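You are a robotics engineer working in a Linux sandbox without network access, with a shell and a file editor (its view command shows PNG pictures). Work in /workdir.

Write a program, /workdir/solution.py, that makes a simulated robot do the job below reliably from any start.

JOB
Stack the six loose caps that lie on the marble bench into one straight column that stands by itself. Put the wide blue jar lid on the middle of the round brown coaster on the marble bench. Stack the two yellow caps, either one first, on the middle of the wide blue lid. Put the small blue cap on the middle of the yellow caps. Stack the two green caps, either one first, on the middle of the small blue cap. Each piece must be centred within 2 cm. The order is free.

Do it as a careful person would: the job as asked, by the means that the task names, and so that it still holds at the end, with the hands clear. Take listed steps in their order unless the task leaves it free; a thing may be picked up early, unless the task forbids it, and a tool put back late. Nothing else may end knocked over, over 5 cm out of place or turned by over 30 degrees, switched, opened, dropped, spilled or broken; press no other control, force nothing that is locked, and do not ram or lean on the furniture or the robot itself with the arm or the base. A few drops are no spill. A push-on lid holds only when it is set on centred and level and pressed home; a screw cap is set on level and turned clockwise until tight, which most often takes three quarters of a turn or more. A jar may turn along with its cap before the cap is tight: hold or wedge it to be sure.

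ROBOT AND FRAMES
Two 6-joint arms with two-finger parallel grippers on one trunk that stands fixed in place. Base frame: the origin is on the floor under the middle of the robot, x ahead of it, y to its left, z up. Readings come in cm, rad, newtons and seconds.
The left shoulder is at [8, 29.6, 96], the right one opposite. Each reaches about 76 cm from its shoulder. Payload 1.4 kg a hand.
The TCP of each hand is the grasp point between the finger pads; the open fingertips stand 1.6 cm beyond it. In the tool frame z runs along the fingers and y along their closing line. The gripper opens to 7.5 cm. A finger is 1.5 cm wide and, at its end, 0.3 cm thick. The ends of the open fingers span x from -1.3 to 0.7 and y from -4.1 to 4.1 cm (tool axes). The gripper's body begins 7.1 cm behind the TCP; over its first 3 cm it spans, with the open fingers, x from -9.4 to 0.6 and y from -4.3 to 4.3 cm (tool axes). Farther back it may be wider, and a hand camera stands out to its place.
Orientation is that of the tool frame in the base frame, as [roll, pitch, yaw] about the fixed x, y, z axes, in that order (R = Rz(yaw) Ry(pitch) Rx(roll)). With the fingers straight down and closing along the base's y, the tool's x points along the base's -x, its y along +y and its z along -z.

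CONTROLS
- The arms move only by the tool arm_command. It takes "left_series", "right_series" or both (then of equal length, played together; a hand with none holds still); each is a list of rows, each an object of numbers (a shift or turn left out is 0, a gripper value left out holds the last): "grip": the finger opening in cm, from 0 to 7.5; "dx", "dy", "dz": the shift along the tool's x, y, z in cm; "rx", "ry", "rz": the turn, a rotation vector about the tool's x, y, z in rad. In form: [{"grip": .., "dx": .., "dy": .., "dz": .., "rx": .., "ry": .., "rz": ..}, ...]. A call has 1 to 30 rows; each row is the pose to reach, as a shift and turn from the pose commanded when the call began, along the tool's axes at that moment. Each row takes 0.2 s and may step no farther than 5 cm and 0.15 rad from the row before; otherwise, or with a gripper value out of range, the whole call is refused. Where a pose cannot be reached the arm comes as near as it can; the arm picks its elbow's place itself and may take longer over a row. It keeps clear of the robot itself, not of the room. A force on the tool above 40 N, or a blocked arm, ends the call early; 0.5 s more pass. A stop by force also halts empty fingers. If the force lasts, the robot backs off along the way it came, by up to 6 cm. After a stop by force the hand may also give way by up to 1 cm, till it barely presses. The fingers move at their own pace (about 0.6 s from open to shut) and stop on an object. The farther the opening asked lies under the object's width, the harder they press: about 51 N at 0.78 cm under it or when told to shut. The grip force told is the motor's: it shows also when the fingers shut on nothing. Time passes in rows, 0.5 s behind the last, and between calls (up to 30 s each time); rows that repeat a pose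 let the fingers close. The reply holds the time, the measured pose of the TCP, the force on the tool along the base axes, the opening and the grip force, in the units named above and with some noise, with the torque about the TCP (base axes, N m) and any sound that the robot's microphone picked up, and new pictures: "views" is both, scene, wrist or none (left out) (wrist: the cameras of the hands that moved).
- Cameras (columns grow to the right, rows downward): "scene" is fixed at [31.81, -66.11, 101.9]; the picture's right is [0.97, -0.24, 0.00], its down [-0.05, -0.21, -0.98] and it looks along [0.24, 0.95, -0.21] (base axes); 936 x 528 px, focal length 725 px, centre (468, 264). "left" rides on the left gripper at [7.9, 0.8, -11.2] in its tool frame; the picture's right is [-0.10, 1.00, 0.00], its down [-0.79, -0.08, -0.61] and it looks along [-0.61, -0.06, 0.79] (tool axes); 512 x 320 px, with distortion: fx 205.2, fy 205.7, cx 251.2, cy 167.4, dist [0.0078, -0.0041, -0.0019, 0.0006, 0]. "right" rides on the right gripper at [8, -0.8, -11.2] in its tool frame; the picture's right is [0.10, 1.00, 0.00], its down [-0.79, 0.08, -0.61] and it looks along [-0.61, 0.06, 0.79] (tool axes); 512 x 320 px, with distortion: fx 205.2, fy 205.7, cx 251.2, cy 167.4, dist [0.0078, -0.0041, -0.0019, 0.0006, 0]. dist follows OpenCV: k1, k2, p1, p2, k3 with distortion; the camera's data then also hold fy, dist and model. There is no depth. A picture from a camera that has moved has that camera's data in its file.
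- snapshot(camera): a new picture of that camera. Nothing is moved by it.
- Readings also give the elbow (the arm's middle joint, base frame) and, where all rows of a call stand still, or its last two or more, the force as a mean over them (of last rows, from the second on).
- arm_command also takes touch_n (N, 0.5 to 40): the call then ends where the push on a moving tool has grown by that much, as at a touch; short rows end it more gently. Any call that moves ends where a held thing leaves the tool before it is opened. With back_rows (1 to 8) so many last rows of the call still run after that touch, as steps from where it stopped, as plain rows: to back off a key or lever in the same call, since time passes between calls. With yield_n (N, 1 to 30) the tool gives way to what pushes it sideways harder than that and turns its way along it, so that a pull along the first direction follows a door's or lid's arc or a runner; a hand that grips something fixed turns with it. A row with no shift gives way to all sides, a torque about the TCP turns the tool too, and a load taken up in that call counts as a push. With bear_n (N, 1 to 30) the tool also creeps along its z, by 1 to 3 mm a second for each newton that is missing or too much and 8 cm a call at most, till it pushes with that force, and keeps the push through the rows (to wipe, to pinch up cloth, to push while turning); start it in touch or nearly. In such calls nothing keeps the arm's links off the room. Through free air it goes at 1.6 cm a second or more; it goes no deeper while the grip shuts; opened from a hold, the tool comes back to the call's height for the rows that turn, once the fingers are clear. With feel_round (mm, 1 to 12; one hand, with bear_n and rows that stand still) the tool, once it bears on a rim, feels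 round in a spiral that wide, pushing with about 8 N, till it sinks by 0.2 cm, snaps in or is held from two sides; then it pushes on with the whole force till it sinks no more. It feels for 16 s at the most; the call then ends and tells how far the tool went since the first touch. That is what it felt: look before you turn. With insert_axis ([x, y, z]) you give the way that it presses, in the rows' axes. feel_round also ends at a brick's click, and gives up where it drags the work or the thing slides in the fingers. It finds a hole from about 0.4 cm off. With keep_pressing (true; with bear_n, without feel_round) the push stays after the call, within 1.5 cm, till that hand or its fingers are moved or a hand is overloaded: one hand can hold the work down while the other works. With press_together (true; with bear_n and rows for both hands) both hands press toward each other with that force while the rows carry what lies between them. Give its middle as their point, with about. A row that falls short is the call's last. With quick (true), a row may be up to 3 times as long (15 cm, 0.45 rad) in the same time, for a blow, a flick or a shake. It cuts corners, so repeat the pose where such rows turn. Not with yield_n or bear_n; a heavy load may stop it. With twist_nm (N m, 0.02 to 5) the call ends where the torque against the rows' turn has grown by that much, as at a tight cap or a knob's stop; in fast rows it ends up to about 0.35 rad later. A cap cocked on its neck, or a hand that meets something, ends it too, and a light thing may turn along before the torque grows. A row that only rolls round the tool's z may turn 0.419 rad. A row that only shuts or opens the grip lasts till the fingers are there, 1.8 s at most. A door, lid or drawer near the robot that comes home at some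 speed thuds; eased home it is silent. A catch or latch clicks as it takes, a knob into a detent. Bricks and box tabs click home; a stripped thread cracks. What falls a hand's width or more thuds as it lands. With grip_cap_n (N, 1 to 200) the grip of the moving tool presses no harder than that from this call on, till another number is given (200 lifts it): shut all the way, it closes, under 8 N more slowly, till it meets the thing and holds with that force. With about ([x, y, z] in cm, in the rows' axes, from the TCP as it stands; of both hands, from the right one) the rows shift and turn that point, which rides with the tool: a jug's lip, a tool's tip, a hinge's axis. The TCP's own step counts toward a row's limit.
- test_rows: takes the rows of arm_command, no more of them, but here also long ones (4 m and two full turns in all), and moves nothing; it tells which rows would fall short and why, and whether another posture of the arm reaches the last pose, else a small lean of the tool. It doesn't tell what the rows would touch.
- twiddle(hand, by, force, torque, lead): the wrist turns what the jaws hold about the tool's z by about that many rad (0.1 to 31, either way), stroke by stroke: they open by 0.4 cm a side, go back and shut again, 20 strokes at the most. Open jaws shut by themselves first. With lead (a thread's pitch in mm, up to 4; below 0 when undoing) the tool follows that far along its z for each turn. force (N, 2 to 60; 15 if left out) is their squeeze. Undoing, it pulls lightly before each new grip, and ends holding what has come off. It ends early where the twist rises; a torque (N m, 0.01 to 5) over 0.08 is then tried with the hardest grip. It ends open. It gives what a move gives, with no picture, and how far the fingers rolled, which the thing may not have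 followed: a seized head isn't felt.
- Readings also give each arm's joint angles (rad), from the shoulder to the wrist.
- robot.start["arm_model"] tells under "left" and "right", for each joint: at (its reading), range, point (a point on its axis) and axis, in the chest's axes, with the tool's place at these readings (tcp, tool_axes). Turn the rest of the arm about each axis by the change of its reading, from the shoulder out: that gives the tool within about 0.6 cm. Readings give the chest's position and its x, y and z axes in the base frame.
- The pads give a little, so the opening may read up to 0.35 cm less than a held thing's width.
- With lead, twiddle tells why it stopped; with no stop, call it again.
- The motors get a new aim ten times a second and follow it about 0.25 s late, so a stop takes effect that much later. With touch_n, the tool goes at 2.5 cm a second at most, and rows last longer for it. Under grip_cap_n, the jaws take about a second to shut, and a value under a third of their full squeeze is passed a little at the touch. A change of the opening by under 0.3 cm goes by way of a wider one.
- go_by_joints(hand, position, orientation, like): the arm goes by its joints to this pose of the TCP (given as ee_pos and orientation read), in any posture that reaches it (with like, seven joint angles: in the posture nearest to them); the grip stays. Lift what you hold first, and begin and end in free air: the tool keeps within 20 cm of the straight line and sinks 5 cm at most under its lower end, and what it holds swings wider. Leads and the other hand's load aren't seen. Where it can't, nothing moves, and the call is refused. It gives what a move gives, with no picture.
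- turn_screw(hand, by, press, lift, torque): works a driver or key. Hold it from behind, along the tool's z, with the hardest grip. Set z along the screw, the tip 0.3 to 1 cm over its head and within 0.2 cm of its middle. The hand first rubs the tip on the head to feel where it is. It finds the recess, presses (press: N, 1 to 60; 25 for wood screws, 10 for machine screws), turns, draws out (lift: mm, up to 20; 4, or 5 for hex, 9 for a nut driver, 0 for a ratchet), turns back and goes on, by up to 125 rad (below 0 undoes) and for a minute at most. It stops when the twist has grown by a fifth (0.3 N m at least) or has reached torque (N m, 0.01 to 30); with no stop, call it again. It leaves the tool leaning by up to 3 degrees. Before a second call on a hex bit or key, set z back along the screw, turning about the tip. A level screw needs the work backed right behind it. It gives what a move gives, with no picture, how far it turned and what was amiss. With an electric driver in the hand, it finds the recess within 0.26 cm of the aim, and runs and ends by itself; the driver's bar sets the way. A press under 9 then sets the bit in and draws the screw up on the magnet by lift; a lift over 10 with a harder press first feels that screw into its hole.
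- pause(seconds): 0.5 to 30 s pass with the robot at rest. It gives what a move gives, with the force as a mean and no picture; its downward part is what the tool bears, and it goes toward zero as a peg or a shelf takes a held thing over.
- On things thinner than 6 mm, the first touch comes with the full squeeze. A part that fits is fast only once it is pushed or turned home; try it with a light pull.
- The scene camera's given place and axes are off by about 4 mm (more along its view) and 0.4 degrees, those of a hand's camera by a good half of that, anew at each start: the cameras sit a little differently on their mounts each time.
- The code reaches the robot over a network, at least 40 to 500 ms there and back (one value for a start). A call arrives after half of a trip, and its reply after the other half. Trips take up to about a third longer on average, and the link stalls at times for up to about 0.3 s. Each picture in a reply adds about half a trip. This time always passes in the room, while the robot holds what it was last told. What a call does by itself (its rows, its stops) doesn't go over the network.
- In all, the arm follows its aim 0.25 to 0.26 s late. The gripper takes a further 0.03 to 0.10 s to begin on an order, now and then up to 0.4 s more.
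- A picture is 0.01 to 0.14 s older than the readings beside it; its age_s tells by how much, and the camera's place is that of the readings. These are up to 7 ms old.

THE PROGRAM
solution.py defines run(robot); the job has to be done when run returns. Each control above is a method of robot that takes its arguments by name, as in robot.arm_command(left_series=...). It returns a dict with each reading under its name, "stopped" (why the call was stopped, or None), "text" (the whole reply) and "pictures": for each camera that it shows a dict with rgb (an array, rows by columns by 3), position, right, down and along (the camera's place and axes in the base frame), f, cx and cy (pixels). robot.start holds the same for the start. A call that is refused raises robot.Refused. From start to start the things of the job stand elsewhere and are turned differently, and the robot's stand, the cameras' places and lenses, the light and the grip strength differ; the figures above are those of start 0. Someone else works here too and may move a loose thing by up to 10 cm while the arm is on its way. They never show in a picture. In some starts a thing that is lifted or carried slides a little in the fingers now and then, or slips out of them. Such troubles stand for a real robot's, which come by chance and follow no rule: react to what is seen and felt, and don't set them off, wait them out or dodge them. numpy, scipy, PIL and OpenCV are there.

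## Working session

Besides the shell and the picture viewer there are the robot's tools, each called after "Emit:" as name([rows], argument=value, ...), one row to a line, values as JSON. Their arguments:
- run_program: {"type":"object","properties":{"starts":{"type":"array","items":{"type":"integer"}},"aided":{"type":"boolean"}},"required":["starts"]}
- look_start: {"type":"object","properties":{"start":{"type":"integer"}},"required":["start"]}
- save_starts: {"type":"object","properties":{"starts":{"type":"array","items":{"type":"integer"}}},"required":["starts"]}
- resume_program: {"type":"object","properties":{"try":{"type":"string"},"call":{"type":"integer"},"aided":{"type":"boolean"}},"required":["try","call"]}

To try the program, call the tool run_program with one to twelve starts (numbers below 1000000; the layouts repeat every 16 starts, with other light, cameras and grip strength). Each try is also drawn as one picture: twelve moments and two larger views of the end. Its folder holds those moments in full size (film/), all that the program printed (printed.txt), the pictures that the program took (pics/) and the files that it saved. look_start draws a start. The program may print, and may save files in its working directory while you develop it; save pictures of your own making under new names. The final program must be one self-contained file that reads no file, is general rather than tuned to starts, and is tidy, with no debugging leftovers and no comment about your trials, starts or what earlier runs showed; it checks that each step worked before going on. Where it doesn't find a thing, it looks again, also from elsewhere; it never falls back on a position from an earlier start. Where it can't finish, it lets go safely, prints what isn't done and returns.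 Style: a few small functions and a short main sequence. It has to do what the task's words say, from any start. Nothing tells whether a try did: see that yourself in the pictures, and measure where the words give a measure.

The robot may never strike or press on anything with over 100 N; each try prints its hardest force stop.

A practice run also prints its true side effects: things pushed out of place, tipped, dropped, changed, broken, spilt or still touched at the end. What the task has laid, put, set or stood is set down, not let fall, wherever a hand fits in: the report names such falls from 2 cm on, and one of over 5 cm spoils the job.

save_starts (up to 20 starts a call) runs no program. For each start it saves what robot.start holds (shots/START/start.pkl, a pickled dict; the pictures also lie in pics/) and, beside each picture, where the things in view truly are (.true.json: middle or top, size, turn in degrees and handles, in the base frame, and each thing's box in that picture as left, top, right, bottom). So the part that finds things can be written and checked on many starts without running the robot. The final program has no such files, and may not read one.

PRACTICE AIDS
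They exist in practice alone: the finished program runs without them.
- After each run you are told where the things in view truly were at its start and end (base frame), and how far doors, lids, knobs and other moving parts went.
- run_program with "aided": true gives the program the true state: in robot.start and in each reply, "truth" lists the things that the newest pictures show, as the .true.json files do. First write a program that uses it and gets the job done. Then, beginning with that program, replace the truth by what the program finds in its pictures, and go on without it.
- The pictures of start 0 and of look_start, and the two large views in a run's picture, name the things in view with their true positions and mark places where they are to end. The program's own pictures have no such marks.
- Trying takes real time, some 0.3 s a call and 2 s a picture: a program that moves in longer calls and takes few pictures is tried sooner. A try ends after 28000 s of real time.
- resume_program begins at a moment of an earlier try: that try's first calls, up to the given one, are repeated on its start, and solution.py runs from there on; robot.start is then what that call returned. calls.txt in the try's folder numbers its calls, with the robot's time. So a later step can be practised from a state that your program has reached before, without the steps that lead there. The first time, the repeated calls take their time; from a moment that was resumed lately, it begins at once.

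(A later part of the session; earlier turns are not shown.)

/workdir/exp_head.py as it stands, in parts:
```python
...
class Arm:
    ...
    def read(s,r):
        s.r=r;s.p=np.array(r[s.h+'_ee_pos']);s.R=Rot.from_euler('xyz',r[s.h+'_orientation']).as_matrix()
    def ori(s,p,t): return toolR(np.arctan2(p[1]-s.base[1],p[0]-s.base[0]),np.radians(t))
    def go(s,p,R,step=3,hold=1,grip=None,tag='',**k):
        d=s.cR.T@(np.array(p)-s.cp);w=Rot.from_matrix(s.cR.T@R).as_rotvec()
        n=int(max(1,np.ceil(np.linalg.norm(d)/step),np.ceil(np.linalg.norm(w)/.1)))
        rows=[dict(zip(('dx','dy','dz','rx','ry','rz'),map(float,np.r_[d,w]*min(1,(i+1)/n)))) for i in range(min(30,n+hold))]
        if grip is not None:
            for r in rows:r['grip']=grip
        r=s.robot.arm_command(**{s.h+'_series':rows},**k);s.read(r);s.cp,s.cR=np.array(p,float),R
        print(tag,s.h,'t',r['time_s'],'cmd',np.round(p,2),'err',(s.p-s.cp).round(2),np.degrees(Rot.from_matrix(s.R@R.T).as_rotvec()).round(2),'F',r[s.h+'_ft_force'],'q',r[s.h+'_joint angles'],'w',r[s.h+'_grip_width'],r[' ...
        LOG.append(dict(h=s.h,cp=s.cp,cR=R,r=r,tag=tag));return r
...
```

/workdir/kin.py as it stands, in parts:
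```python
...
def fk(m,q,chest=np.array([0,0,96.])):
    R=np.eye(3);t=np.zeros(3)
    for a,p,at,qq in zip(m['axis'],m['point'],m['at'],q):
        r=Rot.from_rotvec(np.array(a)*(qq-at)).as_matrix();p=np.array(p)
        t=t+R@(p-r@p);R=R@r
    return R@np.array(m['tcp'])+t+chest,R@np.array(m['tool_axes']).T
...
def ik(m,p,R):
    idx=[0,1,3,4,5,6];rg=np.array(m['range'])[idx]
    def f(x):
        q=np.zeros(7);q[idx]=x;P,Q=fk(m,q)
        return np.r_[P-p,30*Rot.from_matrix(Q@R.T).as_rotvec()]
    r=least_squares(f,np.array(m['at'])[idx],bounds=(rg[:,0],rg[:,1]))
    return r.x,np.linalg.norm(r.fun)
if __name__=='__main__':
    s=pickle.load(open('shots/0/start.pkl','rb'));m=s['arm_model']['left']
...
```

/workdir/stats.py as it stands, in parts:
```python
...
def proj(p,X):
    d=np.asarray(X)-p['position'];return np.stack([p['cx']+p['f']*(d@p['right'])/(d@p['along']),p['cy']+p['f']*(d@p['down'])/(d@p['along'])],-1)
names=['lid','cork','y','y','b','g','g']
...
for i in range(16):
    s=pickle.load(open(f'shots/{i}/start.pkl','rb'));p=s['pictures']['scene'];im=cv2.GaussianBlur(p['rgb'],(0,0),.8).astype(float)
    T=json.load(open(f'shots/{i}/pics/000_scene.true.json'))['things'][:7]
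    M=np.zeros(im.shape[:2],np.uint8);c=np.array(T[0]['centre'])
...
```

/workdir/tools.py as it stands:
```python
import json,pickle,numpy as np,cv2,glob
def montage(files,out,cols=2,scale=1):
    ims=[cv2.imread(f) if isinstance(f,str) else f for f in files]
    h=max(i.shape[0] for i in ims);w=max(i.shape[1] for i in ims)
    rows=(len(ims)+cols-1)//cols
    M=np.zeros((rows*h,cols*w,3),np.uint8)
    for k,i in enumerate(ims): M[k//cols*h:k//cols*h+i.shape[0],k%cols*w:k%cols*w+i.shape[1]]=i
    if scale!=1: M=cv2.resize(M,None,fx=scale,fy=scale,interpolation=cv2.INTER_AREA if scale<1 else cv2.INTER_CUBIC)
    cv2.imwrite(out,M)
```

View /workdir/v/a.png

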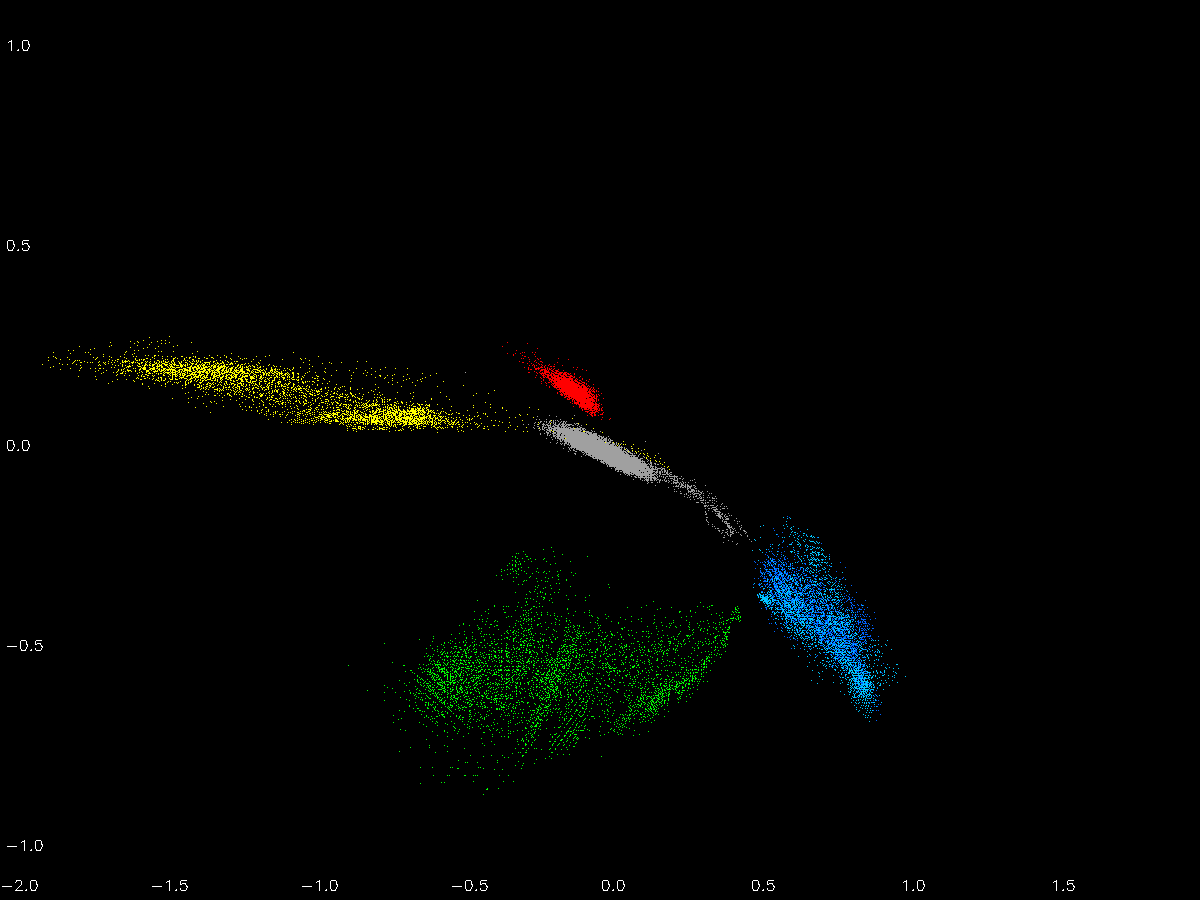

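```bash
cd /workdir; cat > vis.py <<'E'
from collections import namedtuple

import cv2
import numpy as np
from scipy.optimize import least_squares
from scipy.spatial.transform import Rotation

Kind = namedtuple("Kind", "name colour radius height bevel")
COASTER = Kind("coaster", "cork", 5.0, 0.6, 0.05)
LID = Kind("wide blue lid", "blue", 3.27, 2.6, 0.2)
YELLOW = Kind("yellow cap", "yellow", 1.6, 1.3, 0.2)
BLUE = Kind("small blue cap", "blue", 1.6, 1.3, 0.2)
GREEN = Kind("green cap", "green", 1.35, 1.1, 0.2)
BENCH = 72.0
UP = np.array([0.0, 0.0, 1.0])


def unit(v):
    return v / np.linalg.norm(v, axis=-1, keepdims=True)


def ramp(x, low, high):
    return np.clip((x - low) / (high - low), 0, 1)


class View:
    """A picture, its camera, and for each colour a map of how well each pixel matches it."""

    def __init__(self, picture):
        self.rgb = picture["rgb"].astype(np.float32)
        self.position = np.array(picture["position"], float)
        self.axes = np.array([picture[k] for k in ("right", "down", "along")], float)
        self.matrix = np.array([[picture["f"], 0, picture["cx"] - 0.5], [0, picture.get("fy", picture["f"]), picture["cy"] - 0.5], [0, 0, 1]])
        self.dist = np.array(picture.get("dist", np.zeros(5)), float)
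        log = np.log(cv2.GaussianBlur(self.rgb, (0, 0), 0.8) + 6)
        red, blue, light = log[..., 0] - log[..., 1], log[..., 2] - log[..., 1], log.max(2)
        marble = (abs(red - 0.13) < 0.12) & (abs(blue + 0.42) < 0.2) & (light > 4.3)
        red, blue, light = (x - np.median(x[marble]) for x in (red, blue, light))
        self.red, self.blue, self.light = red, blue, light
        self.match = {
            "yellow": ramp(-blue, 0.25, 0.55) * ramp(red, 0.36, 0.28) * ramp(red, -0.1, -0.03) * ramp(light, -1.1, -0.8),
            "green": ramp(-red - 0.3 * np.abs(blue), 0.1, 0.3) * ramp(blue, 0.5, 0.35),
            "blue": ramp(blue, 0.42, 0.55) * ramp(-red, 0.18, 0.32),
            "cork": ramp(red + 0.33 * blue, 0.02, 0.08) * ramp(red, 0.4, 0.3) * ramp(abs(blue + 0.1), 0.45, 0.35) * ramp(light, -1.2, -0.9)}

    def project(self, points):
        local = (np.reshape(points, (-1, 3)) - self.position) @ self.axes.T
        x, y = (local[:, :2] / np.maximum(local[:, 2:], 0.5)).T
        k1, k2, p1, p2, _ = self.dist
        r2 = np.minimum(x * x + y * y, 4)
        grow = 1 + k1 * r2 + k2 * r2 * r2
        bent = np.c_[x * grow + 2 * p1 * x * y + p2 * (r2 + 2 * x * x), y * grow + p1 * (r2 + 2 * y * y) + 2 * p2 * x * y]
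        return bent * self.matrix.diagonal()[:2] + self.matrix[:2, 2]

    def ray(self, pixel):
        flat = cv2.undistortPoints(np.array([[pixel]], float), self.matrix, self.dist)[0, 0]
        return unit(np.r_[flat, 1] @ self.axes)


def sample(image, pixels):
    pixels = pixels.astype(np.float32)
    return cv2.remap(image, pixels[..., 0], pixels[..., 1], cv2.INTER_LINEAR, borderMode=cv2.BORDER_REPLICATE)


def outline(view, kind, centre, up=UP, count=64):
    """Points on a piece's silhouette (as offsets from its centre), their pixels and outward normals."""
    side = unit(np.cross(up, view.axes[0] + 0.01))
    turn = np.linspace(0, 2 * np.pi, 72, endpoint=False)[:, None]
    ring = np.cos(turn) * side + np.sin(turn) * np.cross(up, side)
    r, h, b = kind.radius, kind.height / 2, kind.bevel
    points = np.vstack([ring * x + up * z for x, z in ((r, -h), (r, h - b), (r - 0.3 * b, h - 0.3 * b), (r - b, h))])
    pixels = view.project(centre + points)
    hull = cv2.convexHull(pixels.astype(np.float32), returnPoints=False)[:, 0]
    hull = np.r_[hull, hull[0]]
    along = np.r_[0, np.cumsum(np.linalg.norm(np.diff(pixels[hull], axis=0), axis=1))]
    points = np.column_stack([np.interp(np.arange(count) * along[-1] / count, along, c) for c in points[hull].T])
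    pixels = view.project(centre + points)
    tangent = unit(np.roll(pixels, -1, 0) - np.roll(pixels, 1, 0) + 1e-9)
    return points, pixels, np.c_[tangent[:, 1], -tangent[:, 0]]


def edges(view, colour, pixels, normals, reach):
    """Along each normal: where the colour ends (pixels from the outline), and how clearly."""
    steps = np.arange(-reach - 3, reach + 3.01, 0.5)
    match = sample(view.match[colour], pixels[:, None] + steps[:, None] * normals[:, None])
    total = np.c_[np.zeros(len(match)), np.cumsum(match, 1)]
    drop = (total[:, 6:-7] - total[:, :-13] - total[:, 13:] + total[:, 7:-6]) / 6
    best = np.argmax(drop * (1 - 0.3 * (steps[6:-6] / reach) ** 2), 1)
    shift, clear = steps[6:-6][best], drop[np.arange(len(best)), best]
    fine = np.arange(-2.5, 2.51, 0.5)
    for _ in range(2):
        rgb = sample(view.rgb, pixels[:, None] + (shift[:, None] + fine)[..., None] * normals[:, None])
        inner, outer = rgb[:, :2].mean(1), rgb[:, -2:].mean(1)
        share = np.einsum("ijk,ik->ij", rgb - outer[:, None], inner - outer) / (((inner - outer) ** 2).sum(1) + 1)[:, None]
        shift = shift + np.clip(0.5 * np.clip(share, 0, 1).sum(1) - 2.75, -1, 1)
    height, width = view.rgb.shape[:2]
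    found = pixels + shift[:, None] * normals
    inside = (found > 3).all(1) & (found < (width - 4, height - 4)).all(1)
    return shift, clear * inside


def fit(view, kind, centre, up=UP, spread=(3, 3, 3), reaches=(8, 4, 3), hidden=None):
    """Move a piece's model until its silhouette lies on the picture's edges; gives its centre and the share that agrees."""
    prior, centre = np.array(centre, float), np.array(centre, float)
    for reach in reaches:
        points, pixels, normals = outline(view, kind, centre, up)
        shift, clear = edges(view, kind.colour, pixels, normals, reach)
        weight = ramp(clear, 0.15, 0.5)
        if hidden is not None:
            weight = weight * (sample(hidden, pixels + shift[:, None] * normals) < 0.5)
        slope = np.column_stack([((view.project(centre + points + 0.01 * e) - pixels) * normals).sum(1) / 0.01 for e in np.eye(3)])
        step = np.zeros(3)
        for scale in np.geomspace(reach, 0.6, 6):
            w = weight / (1 + ((shift - slope @ step) / scale) ** 2) ** 2
            info = np.diag(1 / np.square(spread))
            step = np.linalg.solve(slope.T * w @ slope + info, slope.T * w @ shift + info @ (prior - centre))
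        centre = centre + step
    return centre, float(np.mean((weight > 0.3) & (abs(shift - slope @ step) < 1.2)))
E
cat > pnp.py <<'E'
from tools import *
from vis import *
KINDS=[LID,COASTER,YELLOW,YELLOW,BLUE,GREEN,GREEN]
def truth(i):
    T=json.load(open(f'shots/{i}/pics/000_scene.true.json'))['things'][:7]
    return [np.r_[t['centre'][:2],72+k.height/2] for t,k in zip(T,KINDS)]
def blobs(v,col):
    n,lab,st,ce=cv2.connectedComponentsWithStats((cv2.GaussianBlur(v.match[col],(0,0),1)>.5).astype(np.uint8))
    return [(ce[i],st[i,4]) for i in range(1,n) if st[i,4]>20]
def pnp(pic,X,draw=None):
    v=View(pic);P0,A0=v.position.copy(),v.axes.copy()
    def setp(x): v.position=P0+x[:3];v.axes=A0@Rotation.from_rotvec(x[3:]).as_matrix().T
    pairs=[]
    for k,c in zip(KINDS,X):
        _,px,_=outline(v,k,c);A=cv2.contourArea(px.astype(np.float32));m=px.mean(0)
        B=[(np.linalg.norm(b-m),b) for b,a in blobs(v,k.colour) if .6<a/A<1.7 and np.linalg.norm(b-m)<45]
        if B: pairs.append((k,c,min(B,key=lambda t:t[0])[1]))
    if len(pairs)<3: return None
    def f(x):
        setp(x);return np.r_[np.concatenate([outline(v,k,c)[1].mean(0)-b for k,c,b in pairs]),x[:3]/1.5]
    x=least_squares(f,np.zeros(6),loss='cauchy',f_scale=3,diff_step=None,x_scale=[1,1,1,.02,.02,.02]).x
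    for reach in (6,4,3,3):
        setp(x);D=[]
        for k,c in zip(KINDS,X):
            pts,px,n=outline(v,k,c);s,cl=edges(v,k.colour,px,n,reach);ok=cl>.35
            if ok.mean()>.4: D.append((c+pts[ok],px[ok]+s[ok,None]*n[ok],n[ok]))
        if len(D)<3: return None
        Q,E,N=[np.vstack(d) for d in zip(*D)]
        def g(x): setp(x);return ((v.project(Q)-E)*N).sum(1)
        r=least_squares(g,x,loss='cauchy',f_scale=.5,x_scale=[1,1,1,.02,.02,.02]);x=r.x
    setp(x)
    return v,x,len(D),np.median(abs(r.fun)),np.median(r.fun)
if __name__=='__main__':
    import sys
    np.set_printoptions(precision=2,suppress=True,linewidth=170)
    L=pickle.load(open(sys.argv[1]+'/log.pkl','rb'));X=truth(int(sys.argv[1].split('start')[1])%16);out=[]
    for l in L:
        h=l['h'];r=l['r']
        if h not in r.get('pictures',{}): continue
        o=pnp(r['pictures'][h],X)
        if o is None: print('none');continue
        v,x,n,e,b=o;R=Rotation.from_euler('xyz',r[h+'_orientation']).as_matrix();p=np.array(r[h+'_ee_pos'])
        D=Rotation.from_rotvec(x[3:]).as_matrix();tcp=v.position+D@(p-r['pictures'][h]['position'])
        print(h,p,'tilt %2.0f'%np.degrees(np.arccos(-R[2,2])),'dTCP',tcp-p,'tool',R.T@(tcp-p),'rot(tool)',np.degrees(R.T@x[3:]),n,round(e,2),round(b,2))
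        out.append((h,r[h+'_joint angles'],tcp,D@R,p,R,n))
    pickle.dump(out,open(sys.argv[1]+'/pnp.pkl','wb'))
E
python3 pnp.py runs/002_start0
cat > t1.py <<'E'
from pnp import *
np.set_printoptions(precision=2,suppress=True,linewidth=170)
for i in range(16):
    s=pickle.load(open(f'shots/{i}/start.pkl','rb'))
    for h in ('left','right'):
        r=s;o=pnp(r['pictures'][h],truth(i))
        if o is None: print('none');continue
        v,x,n,e,b=o;R=Rotation.from_euler('xyz',r[h+'_orientation']).as_matrix();p=np.array(r[h+'_ee_pos'])
        D=Rotation.from_rotvec(x[3:]).as_matrix();tcp=v.position+D@(p-r['pictures'][h]['position'])
        print(i,h,'dTCP',tcp-p,'rot(tool)',np.degrees(R.T@x[3:]),n,round(e,2),round(b,2))
E
python3 t1.py
```

```text
left [41.87 12.21 90.14] tilt 10 dTCP [-0.29  0.61  0.42] tool [ 0.45  0.43 -0.51] rot(tool) [-1.29  3.92  1.57] 5 0.36 0.3
left [44.91 11.91 83.59] tilt 24 dTCP [-0.43  0.36 -0.4 ] tool [0.66 0.14 0.15] rot(tool) [-1.26  3.82  1.84] 7 0.38 0.34
left [47.71 12.02 80.22] tilt 25 dTCP [-0.42  0.33 -0.39] tool [0.63 0.14 0.13] rot(tool) [-1.14  3.74  1.92] 6 0.33 0.3
left [49.95  5.25 81.34] tilt 44 dTCP [-0.05  0.73 -1.11] tool [1.06 0.62 0.52] rot(tool) [-0.92  3.91  1.69] 6 0.35 0.31
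left [55.05  0.09 82.37] tilt 46 dTCP [ 0.02  0.8  -1.  ] tool [0.99 0.69 0.41] rot(tool) [-0.9   4.38  1.74] 4 0.38 0.31
left [59.82 -0.12 82.41] tilt 52 dTCP [-0.08  0.54 -1.29] tool [1.22 0.43 0.54] rot(tool) [-0.1  4.   1.9] 3 0.32 0.27
none
left [50.01 -1.78 79.13] tilt 51 dTCP [ 0.02  0.83 -1.29] tool [1.3  0.69 0.45] rot(tool) [-0.87  4.2   1.85] 4 0.27 0.24
left [44.96  7.86 78.44] tilt 51 dTCP [-0.03  0.46 -1.31] tool [1.18 0.38 0.62] rot(tool) [-0.87  3.9   1.77] 6 0.4 0.31
left [42.15  9.71 83.8 ] tilt 52 dTCP [-0.05  0.49 -1.28] tool [1.19 0.39 0.57] rot(tool) [-0.84  3.68  1.88] 7 0.36 0.3
left [41.83  9.8  84.22] tilt 16 dTCP [-0.29  0.64 -0.02] tool [ 0.55  0.42 -0.14] rot(tool) [-1.16  3.63  1.78] 5 0.45 0.44
right [ 41.83 -11.95  90.15] tilt 10 dTCP [-0.49  0.04  0.19] tool [ 0.38  0.25 -0.26] rot(tool) [ 0.55 -0.72  0.66] 6 0.27 0.21
right [ 44.98 -11.84  83.66] tilt 24 dTCP [-0.53  0.02  0.22] tool [ 0.34  0.24 -0.4 ] rot(tool) [ 0.54 -0.43  0.55] 6 0.32 0.28
right [ 47.69 -11.93  80.28] tilt 25 dTCP [-0.5   0.01  0.25] tool [ 0.31  0.21 -0.42] rot(tool) [ 0.46 -0.4   0.58] 6 0.32 0.27
right [49.97 -5.13 81.55] tilt 44 dTCP [-0.46 -0.22  0.09] tool [ 0.3   0.03 -0.43] rot(tool) [ 0.57 -0.15  0.62] 7 0.31 0.28
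right [55.04 -0.04 82.49] tilt 46 dTCP [-0.51 -0.27  0.03] tool [ 0.38  0.03 -0.43] rot(tool) [ 0.61 -0.14  0.58] 5 0.29 0.2
right [59.73  0.11 82.39] tilt 52 dTCP [-0.48 -0.12 -0.15] tool [ 0.42  0.13 -0.28] rot(tool) [-0.12 -0.38  0.49] 3 0.2 0.07
none
right [50.    1.85 79.38] tilt 51 dTCP [-0.44 -0.38 -0.04] tool [ 0.4  -0.05 -0.42] rot(tool) [0.44 0.05 0.44] 7 0.27 0.22
right [44.88 -7.97 78.51] tilt 51 dTCP [-0.61 -0.11  0.14] tool [ 0.26  0.21 -0.54] rot(tool) [ 0.32 -0.23  0.31] 7 0.27 0.23
right [42.16 -9.78 84.  ] tilt 52 dTCP [-0.61 -0.08  0.18] tool [ 0.2   0.23 -0.57] rot(tool) [ 0.3  -0.39  0.31] 7 0.28 0.25
right [41.86 -9.98 84.21] tilt 15 dTCP [-0.51  0.08  0.23] tool [ 0.33  0.32 -0.33] rot(tool) [ 1.   -0.46  0.91] 3 0.3 0.22
0 left dTCP [-0.42  0.09  0.38] rot(tool) [-1.89  2.74  1.71] 7 0.38 0.37
0 right dTCP [-0.34  0.24  0.26] rot(tool) [ 0.3  -1.    1.01] 6 0.28 0.25
1 left dTCP [-0.57  0.56  0.39] rot(tool) [-0.52 -1.58  0.4 ] 5 0.25 0.22
1 right dTCP [-0.12 -0.79  0.28] rot(tool) [1.8  2.74 1.61] 5 0.25 0.24
2 left dTCP [-0.46 -0.2   0.63] rot(tool) [ 0.12  0.46 -0.92] 6 0.2 0.17
2 right dTCP [-0.11 -0.11  0.2 ] rot(tool) [-0.64  0.29 -0.87] 6 0.23 0.2
3 left dTCP [-0.34  0.26  0.53] rot(tool) [-0.04  0.35  3.29] 5 0.29 0.24
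3 right dTCP [ 0.14 -0.3  -0.04] rot(tool) [ 1.84  0.53 -2.36] 7 0.28 0.22
4 left dTCP [-0.68 -1.47  0.89] rot(tool) [ 2.34  4.24 -1.81] 5 0.22 0.21
4 right dTCP [ 0.3  -0.72  0.06] rot(tool) [ 1.32  3.75 -2.45] 6 0.22 0.15
5 left dTCP [-0.96  0.51  0.87] rot(tool) [-0.87 -1.84  0.37] 6 0.21 0.19
5 right dTCP [ 0.47 -0.28  0.15] rot(tool) [ 2.92  1.27 -2.04] 7 0.27 0.2
6 left dTCP [-0.19 -0.02  0.33] rot(tool) [-0.68  0.99  0.13] 6 0.26 0.25
6 right dTCP [-0.18 -0.34  0.21] rot(tool) [ 1.8  -0.6  -3.64] 6 0.3 0.2
7 left dTCP [0.02 0.12 0.12] rot(tool) [ 0.68 -1.55 -1.62] 5 0.33 0.26
7 right dTCP [ 0.1  -0.28  0.43] rot(tool) [-0.34  2.34  4.21] 7 0.31 0.26
8 left dTCP [0.06 0.37 0.2 ] rot(tool) [-1.44  0.99  0.95] 7 0.36 0.34
8 right dTCP [-0.12  0.08 -0.02] rot(tool) [-0.47  0.11  1.19] 7 0.3 0.23
9 left dTCP [ 0.18  0.24 -0.01] rot(tool) [-2.5   1.22  1.22] 6 0.45 0.44
9 right dTCP [-0.41 -0.02  0.19] rot(tool) [ 0.11  0.39 -0.7 ] 5 0.25 0.23
10 left dTCP [-0.41 -0.52 -0.12] rot(tool) [ 1.22  0.17 -3.14] 7 0.31 0.26
10 right dTCP [-0.14  0.    0.31] rot(tool) [1.54 1.03 0.68] 7 0.32 0.28
11 left dTCP [0.1  0.62 0.56] rot(tool) [-4.46  0.72  2.49] 7 0.47 0.45
11 right dTCP [-0.12  0.19  0.22] rot(tool) [ 2.06 -1.64  2.99] 6 0.26 0.22
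12 left dTCP [-0.44  0.88  0.25] rot(tool) [-1.28 -1.71  1.54] 3 0.26 0.14
12 right dTCP [ 0.5  -1.   -0.46] rot(tool) [ 2.57  1.41 -0.04] 6 0.37 0.31
13 left dTCP [0.02 0.69 0.26] rot(tool) [-2.17  2.94  1.35] 4 0.37 0.37
13 right dTCP [-0.63 -0.04  0.03] rot(tool) [-0.86 -1.69  1.33] 5 0.23 0.14
14 left dTCP [-0.94 -0.27  0.51] rot(tool) [-2.06  2.16  3.06] 6 0.23 0.18
14 right dTCP [ 0.36 -0.38 -0.2 ] rot(tool) [1.3  3.44 2.98] 5 0.18 0.12
15 left dTCP [-0.5  -0.28  0.98] rot(tool) [0.2  1.96 0.02] 6 0.27 0.21
15 right dTCP [ 0.35 -0.1   0.05] rot(tool) [ 1.07 -1.82  2.44] 7 0.25 0.2
```

```bash
cd /workdir; cat > t2.py <<'E'
from pnp import *
np.set_printoptions(precision=2,suppress=True,linewidth=170)
tiles=[]
for i in (0,3,5,9):
    s=pickle.load(open(f'shots/{i}/start.pkl','rb'))
    for h in ('left','right'):
        v=View(s['pictures'][h]);R=Rotation.from_euler('xyz',s[h+'_orientation']).as_matrix();p=np.array(s[h+'_ee_pos'])
        for y in (-3.75,3.75):
            c=v.project(p+R@[0,y,1.6])[0].round();Z=5
            im=cv2.resize(cv2.getRectSubPix(v.rgb[...,::-1].astype(np.uint8),(41,41),(c[0],c[1]+8)),None,fx=Z,fy=Z,interpolation=cv2.INTER_CUBIC)
            for x,z,col in ((.7,1.6,(0,0,255)),(0,1.6,(0,255,0)),(-1.3,1.6,(255,0,0)),(.7,0,(0,255,255)),(0,0,(255,255,255))):
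                q=(v.project(p+R@[x,y,z])[0]-(c[0]-20,c[1]-12)+.5)*Z;cv2.circle(im,tuple(q.astype(int)),2,col,-1)
            tiles.append(im)
montage(tiles,'v/a.png',8)
a=cv2.imread('v/a.png')
t=[]
for i,h in ((0,'right'),(3,'right')):
    s=pickle.load(open(f'shots/{i}/start.pkl','rb'));v=View(s['pictures']['scene']);R=Rotation.from_euler('xyz',s[h+'_orientation']).as_matrix();p=np.array(s[h+'_ee_pos'])
    c=v.project(p+R@[0,-3.9,-6])[0].round();Z=2
    im=cv2.resize(cv2.getRectSubPix((v.rgb[...,::-1]*1.8).clip(0,255).astype(np.uint8),(401,301),tuple(c)),None,fx=Z,fy=Z,interpolation=cv2.INTER_CUBIC)
    for X in [(x,-3.9,z) for x in (1,0,-1,-2) for z in (1.6,0,-2)]+[(8,-.8,-11.2)]:
        q=(v.project(p+R@X)[0]-c+(200.5,150.5))*Z;cv2.circle(im,tuple(q.astype(int)),2,(0,0,255),-1)
    t.append(im)
b=np.hstack(t);W=max(a.shape[1],b.shape[1])
cv2.imwrite('v/a.png',np.vstack([np.pad(x,((0,0),(0,W-x.shape[1]),(0,0))) for x in (a,b)]))
E
python3 t2.py
```

```text
(no output)
```

View /workdir/v/a.png

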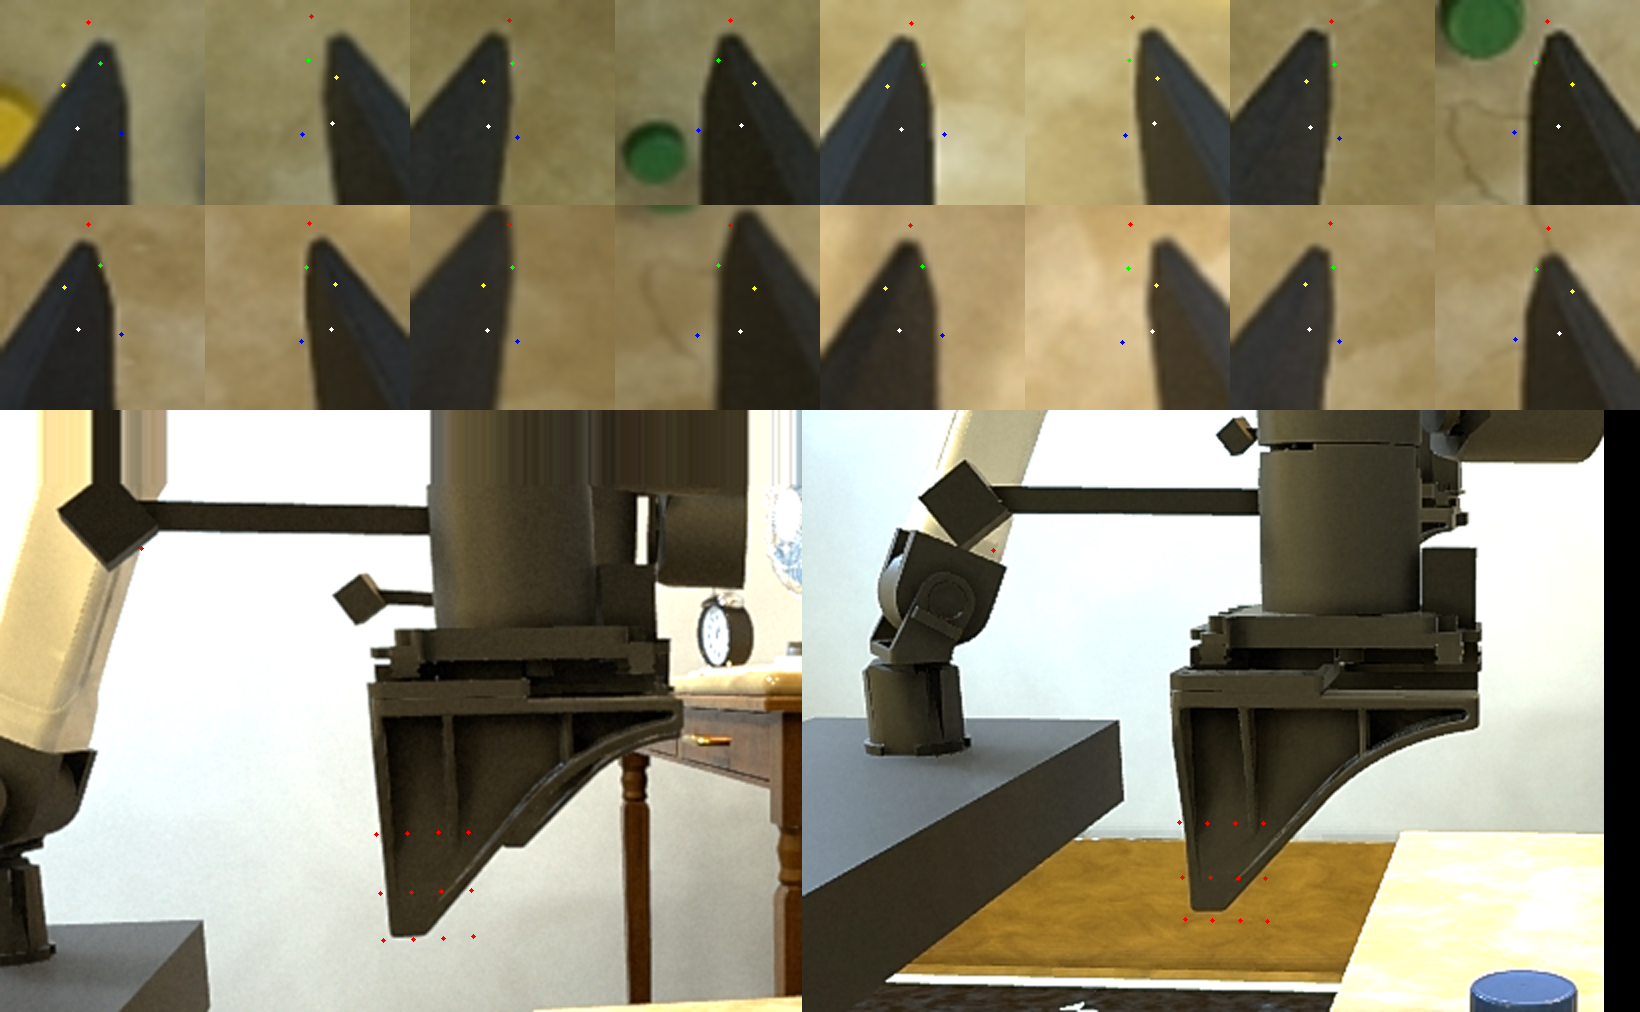

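```bash
cd /workdir; cat > t3.py <<'E'
from kin import *
np.set_printoptions(precision=1,suppress=True,linewidth=170)
s=pickle.load(open('shots/0/start.pkl','rb'));L=pickle.load(open('runs/002_start0/log.pkl','rb'));idx=[0,1,3,4,5,6]
last={h:np.array(s[h+'_joint angles'])[idx] for h in ('left','right')}
for k,l in enumerate(L):
    h=l['h'];m=s['arm_model'][h];q=np.array(l['r'][h+'_joint angles']);qc,_=ik(m,l['cp'],l['cR'])
    P,R=fk(m,q)
    if l['tag']!='step' or k%3==0: print(h[0],l['tag'],'lag',(qc-q[idx])*1e3,'moved',((q[idx]-last[h])*1e3).astype(int),'fk err mm',10*(P-l['r'][h+'_ee_pos']))
    last[h]=q[idx]
E
python3 t3.py
```

```text
l  lag [ 2.6  6.8 -4.3 -3.3 -3.2 -5.1] moved [ 285  199 -131 -228   -2 -173] fk err mm [ 0.4 -0.2  0.1]
l  lag [ -3.7 -14.3   7.7  -3.1  -3.2   1.9] moved [ -25  -28  349 -574    0   -7] fk err mm [ 0.7 -0.1  0.2]
l  lag [-2.2 11.3 -8.4 -6.6  1.8  2. ] moved [-29 140 -74 -71  -5   0] fk err mm [-0.2 -0.2  0. ]
l  lag [  3.6 -16.2   7.8  -9.3  -2.3  -0. ] moved [ 106  -26  151 -460    4    2] fk err mm [0.4 0.1 0.1]
l  lag [  1.3  13.1 -16.6  16.7  -3.3  -2. ] moved [  35  190 -373  153    1    2] fk err mm [ 0.   0.2 -0.1]
l  lag [ -4.   11.8  -1.5 -11.2  -2.3   2. ] moved [ -37  107 -136  -80   -1   -4] fk err mm [ 0.1 -0.1  0.5]
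l  lag [-1.1 13.5 -9.  -1.8  1.7  5. ] moved [-168  126 -179  -38   -4   -3] fk err mm [0.  0.4 0. ]
l  lag [  3.7 -20.3  10.5  -7.2   1.7  -0. ] moved [ 283 -283  633 -243    0    5] fk err mm [ 0.2 -0.3  0.5]
l  lag [ -3.5 -19.3   9.1  -0.7  -0.3  -0. ] moved [-107 -208  476 -273    2    0] fk err mm [-0.2  0.  -0.1]
l  lag [ -6.  -15.1  10.9   3.3  -5.3  -0. ] moved [  -4 -279  122  146    5    0] fk err mm [0.2 0.1 0.1]
l  lag [ -4.   15.4 -13.   10.4   3.8  -2.1] moved [  -2  275 -744 1101   -9    2] fk err mm [ 0.5 -0.   0.8]
l  lag [-3.5 12.3  1.4 -8.4 -2.3  5. ] moved [-120   71   61 -649    6   -7] fk err mm [-0.3  0.  -0.6]
l step lag [ -1.5  13.3   3.8 -10.9  -0.3   7. ] moved [-2  3  0 -4 -2 -2] fk err mm [-0.1  0.2 -0.1]
l step lag [-1.5 11.6  4.6 -9.  -0.3  5. ] moved [ 0  3  6 -9  0  2] fk err mm [-0.3  0.3 -0.4]
l step lag [-1.5  8.8  5.8 -5.3 -0.3  5. ] moved [ 0 -2  0  2  0  0] fk err mm [ 0.2 -0.1  0.7]
l step lag [-1.5 -3.6 -0.9  8.7 -0.3  5. ] moved [0 0 0 2 0 0] fk err mm [-0.1 -0.3  0.1]
l step lag [ 0.6 -8.2 -8.9  5.3  0.7  5.9] moved [2 0 0 0 2 2] fk err mm [-0.2  0.4 -0.3]
l step lag [ 4.1 -1.7 -9.   5.9  6.5  6.7] moved [ 4  0 -2  0  2  2] fk err mm [ 0.  -0.1  0. ]
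l step lag [ 1.2  0.9 -3.4  4.9  5.4  4.6] moved [0 0 0 0 0 0] fk err mm [-0.4 -0.4 -0.3]
l step lag [-4.2 -5.7  7.8 -0.8 -1.4 -4.1] moved [-1 -1  2  0 -2  0] fk err mm [-0.  -0.5 -0.1]
l step lag [ -1.8 -16.6   9.7  -7.8  -2.   -3.8] moved [ 0  0  9 -1  0  0] fk err mm [ 0.2  0.  -0.2]
l step lag [  0.4 -18.4  10.2 -11.5   1.7  -2.1] moved [ 1 -7  8 -2  0  0] fk err mm [-0.4 -0.1 -0.6]
l step lag [  2.2 -13.3  -0.8  -6.6   2.9  -0.9] moved [-2  1  0  0 -2  0] fk err mm [-0.2  0.2 -0.7]
l step lag [-2.1  4.4 -8.1  4.  -0.8 -2.6] moved [  0   0 -11   4   0  -2] fk err mm [-0.1 -0.4 -0.1]
l  lag [  1.8  14.  -11.1   5.8   9.   -2.8] moved [-635 -281 -179 1234  -14 -244] fk err mm [ 0.1 -0.3  0.2]
r  lag [-4.5  4.8 -2.6 -3.3 -3.3 -5. ] moved [ -80  244 -159 -255   10 -543] fk err mm [-0.1  0.3 -0.3]
r  lag [ -3.7 -14.5  12.6  -8.1  -2.3  -3. ] moved [ -32  -30  345 -569   -1   -2] fk err mm [ 0.4 -0.   0.6]
r  lag [-5.3 13.2 -8.5 -6.6 -2.3 -2. ] moved [-26 138 -69 -76   0  -1] fk err mm [-0.1  0.2  0.2]
r  lag [  1.5 -11.4   4.8  -4.4  -0.3  -5. ] moved [ 105  -29  155 -465   -2    3] fk err mm [-0.1  0.4 -0. ]
r  lag [  3.2  15.  -11.7   9.7   1.7  -3. ] moved [  31  193 -382  164   -2   -2] fk err mm [ 0.6 -0.7  0.5]
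r  lag [-4.  12.7 -7.6 -9.3 -2.3 -3. ] moved [ -35  108 -125  -89    4    0] fk err mm [-0.3 -0.2 -0.8]
r  lag [ -2.8  14.3 -12.8   1.1  -2.3  -2. ] moved [-139  157 -242   -8    0   -1] fk err mm [-0.6  0.4 -0.7]
r  lag [  3.7 -15.5  15.6 -19.3   6.7   3. ] moved [ 253 -318  686 -259   -8   -5] fk err mm [0.2 0.4 0.4]
r  lag [ -3.6 -14.7  11.2 -14.7  -2.3   2. ] moved [-107 -208  480 -271    8    1] fk err mm [-0.   0.3 -0.4]
r  lag [-4.1 -9.5  1.  17.3 -3.4  2. ] moved [  -6 -280  133  118    1    0] fk err mm [-0.  -0.1 -0.6]
r  lag [ -3.1  13.4 -12.2   7.5  -0.3   3. ] moved [  -1  283 -754 1118   -3   -1] fk err mm [0.2 0.4 0.2]
r  lag [-2.5 -7.8 -2.9  4.3 -1.8  1.2] moved [-404 -436  157  553   -6  106] fk err mm [ 0.   0.1 -0. ]
```

```bash
cd /workdir; cat > arm.py <<'E'

def frame(rotation, position):
    pose = np.eye(4)
    pose[:3, :3], pose[:3, 3] = rotation, position
    return pose


def turn(vector):
    return cv2.Rodrigues(np.array(vector, float))[0]


def gap(start, end):
    """Shift and rotation vector, in base axes, that lead from one pose to another."""
    return np.r_[end[:3, 3] - start[:3, 3], Rotation.from_matrix(end[:3, :3] @ start[:3, :3].T).as_rotvec()]


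def slanted(heading, tilt):
    """Tool axes with the fingers closing level, leaning from straight down towards the heading."""
    return turn([0, 0, heading]) @ turn([0, -tilt, 0]) @ np.diag([-1.0, 1, -1])


class Arm:
    """Kinematics of one arm, and straight moves that make up for the friction in its joints."""

    def __init__(self, robot, side):
        self.robot, self.side = robot, side
        model, chest = robot.start["arm_model"][side], frame(np.transpose(robot.start["chest axes"]), robot.start["chest position"])
        self.used = np.flatnonzero(np.linalg.norm(model["axis"], axis=1) > 0.5)
        self.axes = unit(np.array(model["axis"])[self.used] @ chest[:3, :3].T)
        self.pivots = np.array(model["point"])[self.used] @ chest[:3, :3].T + chest[:3, 3]
        self.zero, self.limits = np.array(model["at"])[self.used], np.array(model["range"])[self.used]
        self.tool = chest @ frame(Rotation.from_matrix(np.transpose(model["tool_axes"])).as_matrix(), model["tcp"])
        self.play = np.outer([-1, 1], [0.004, 0.014, 0.010, 0.009, 0.005, 0.005])
        self.read(robot.start)
        self.aim = self.joints.copy()

    def read(self, reply):
        self.joints = np.array(reply[f"{self.side}_joint angles"])[self.used]
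        self.width = reply[f"{self.side}_grip_width"]

    def forward(self, joints):
        """The tool's pose at these joint angles, and its Jacobian."""
        pose, lines = np.eye(4), []
        for axis, pivot, angle in zip(self.axes, self.pivots, joints - self.zero):
            lines.append((pose[:3, :3] @ axis, pose[:3, :3] @ pivot + pose[:3, 3]))
            rotation = turn(axis * angle)
            pose = pose @ frame(rotation, pivot - rotation @ pivot)
        pose = pose @ self.tool
        axes, pivots = np.transpose(lines, (1, 0, 2))
        return pose, np.vstack([np.cross(axes, pose[:3, 3] - pivots).T, axes.T])

    def inverse(self, pose, joints):
        """Joint angles near the given ones that reach the pose with a bent elbow, or None."""
        low, high = self.limits[:, 0] + 0.05, self.limits[:, 1] - 0.05
        low[2] = 0.42
        for _ in range(25):
            now, jacobian = self.forward(joints)
            error = gap(now, pose)
            if np.abs(error * [1, 1, 1, 30, 30, 30]).max() < 0.005:
                return joints
            step = np.linalg.lstsq(jacobian, error, rcond=None)[0]
            joints = np.clip(joints + step / max(1, np.abs(step).max() / 0.4), low, high)
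        return None

    def move(self, goal, speed=2.5, grip=None, **options):
        start = self.forward(self.joints)[0]
        way = gap(start, goal)
        count = int(np.clip(np.ceil(1.5 * max(np.linalg.norm(way[:3]) / speed, np.linalg.norm(way[3:]) / 0.1)) + 1, 3, 29))
        lag, joints, rows = self.aim - self.joints, self.joints, []
        low, high = np.minimum(self.play[0], lag), np.maximum(self.play[1], lag)
        aimed = self.forward(self.aim)[0]
        for share in np.sin(np.linspace(0.25, np.pi / 2, count)) ** 2:
            ahead = self.inverse(frame(turn(share * way[3:]) @ start[:3, :3], start[:3, 3] + share * way[:3]), joints)
            lag, joints = np.clip(lag + 20 * (ahead - joints), low, high), ahead
            step = gap(aimed, self.forward(joints + lag)[0]).reshape(2, 3) @ aimed[:3, :3]
            rows.append(dict(zip(("dx", "dy", "dz", "rx", "ry", "rz"), step.ravel().tolist())))
        if grip is not None:
            rows = [dict(row, grip=grip) for row in rows]
        before = self.joints
        reply = self.robot.arm_command(**{f"{self.side}_series": rows}, **options)
        self.read(reply)
        self.aim = joints + lag
        for bound, sign, full in ((self.play[0], -1, lag == low), (self.play[1], 1, lag == high)):
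            learn = full & (sign * (self.joints - before) > 0.003)
            bound += 0.5 * learn * (self.aim - self.joints - bound)
        return reply
E
cat vis.py arm.py - > solution.py <<'E'
import pickle
def run(robot):
    np.set_printoptions(precision=2,suppress=True,linewidth=170)
    LOG=[];rng=np.random.default_rng(0)
    lid=np.array(robot.start['truth'][0]['centre']);off=lid-[53,20,73.3]
    arms={h:Arm(robot,h) for h in ('left','right')}
    def go(a,p,t,tag='',**k):
        p=np.array(p,float);G=frame(slanted(np.arctan2(*(p-a.pivots[0])[1::-1]),np.radians(t)),p)
        if a.inverse(G,a.joints) is None: print('unreach');return
        q0=a.joints;r=a.move(G,**k);e=gap(G,a.forward(a.joints)[0])
        print(a.side[0],tag,p,t,'err mm',e[:3]*10,'lag',((a.aim-a.joints)*1e3).round(),'mv',((a.joints-q0)*1e3).round(),r['stopped'] or '')
        LOG.append(dict(h=a.side,r=r))
    for h,sg in (('left',1),('right',-1)): go(arms[h],(27,sg*35,103),0)
    for h,sg in (('left',1),('right',-1)):
        a=arms[h]
        for p,t in [((44,5+sg*10,94),15),((46,5+sg*8,84),25),((44,5+sg*4,83),50),((50,5-sg*3,86),45),((56,5,92),35)]:
            go(a,p+off,t,views='wrist')
        if h=='left':
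            p=np.array([62,8,83.])+off;go(a,p,50)
            for k in range(14):
                p=p+(rng.normal(0,.35,3) if k%4!=3 else np.array([0,0,-2 if k%8==3 else 2]));go(a,p,50,'step',speed=1)
        go(a,np.array([42,sg*20,95]),20);go(a,(27,sg*35,103),0)
        print(a.play*1e3)
    pickle.dump(LOG,open('log.pkl','wb'))
E
```

```text
(no output)
```

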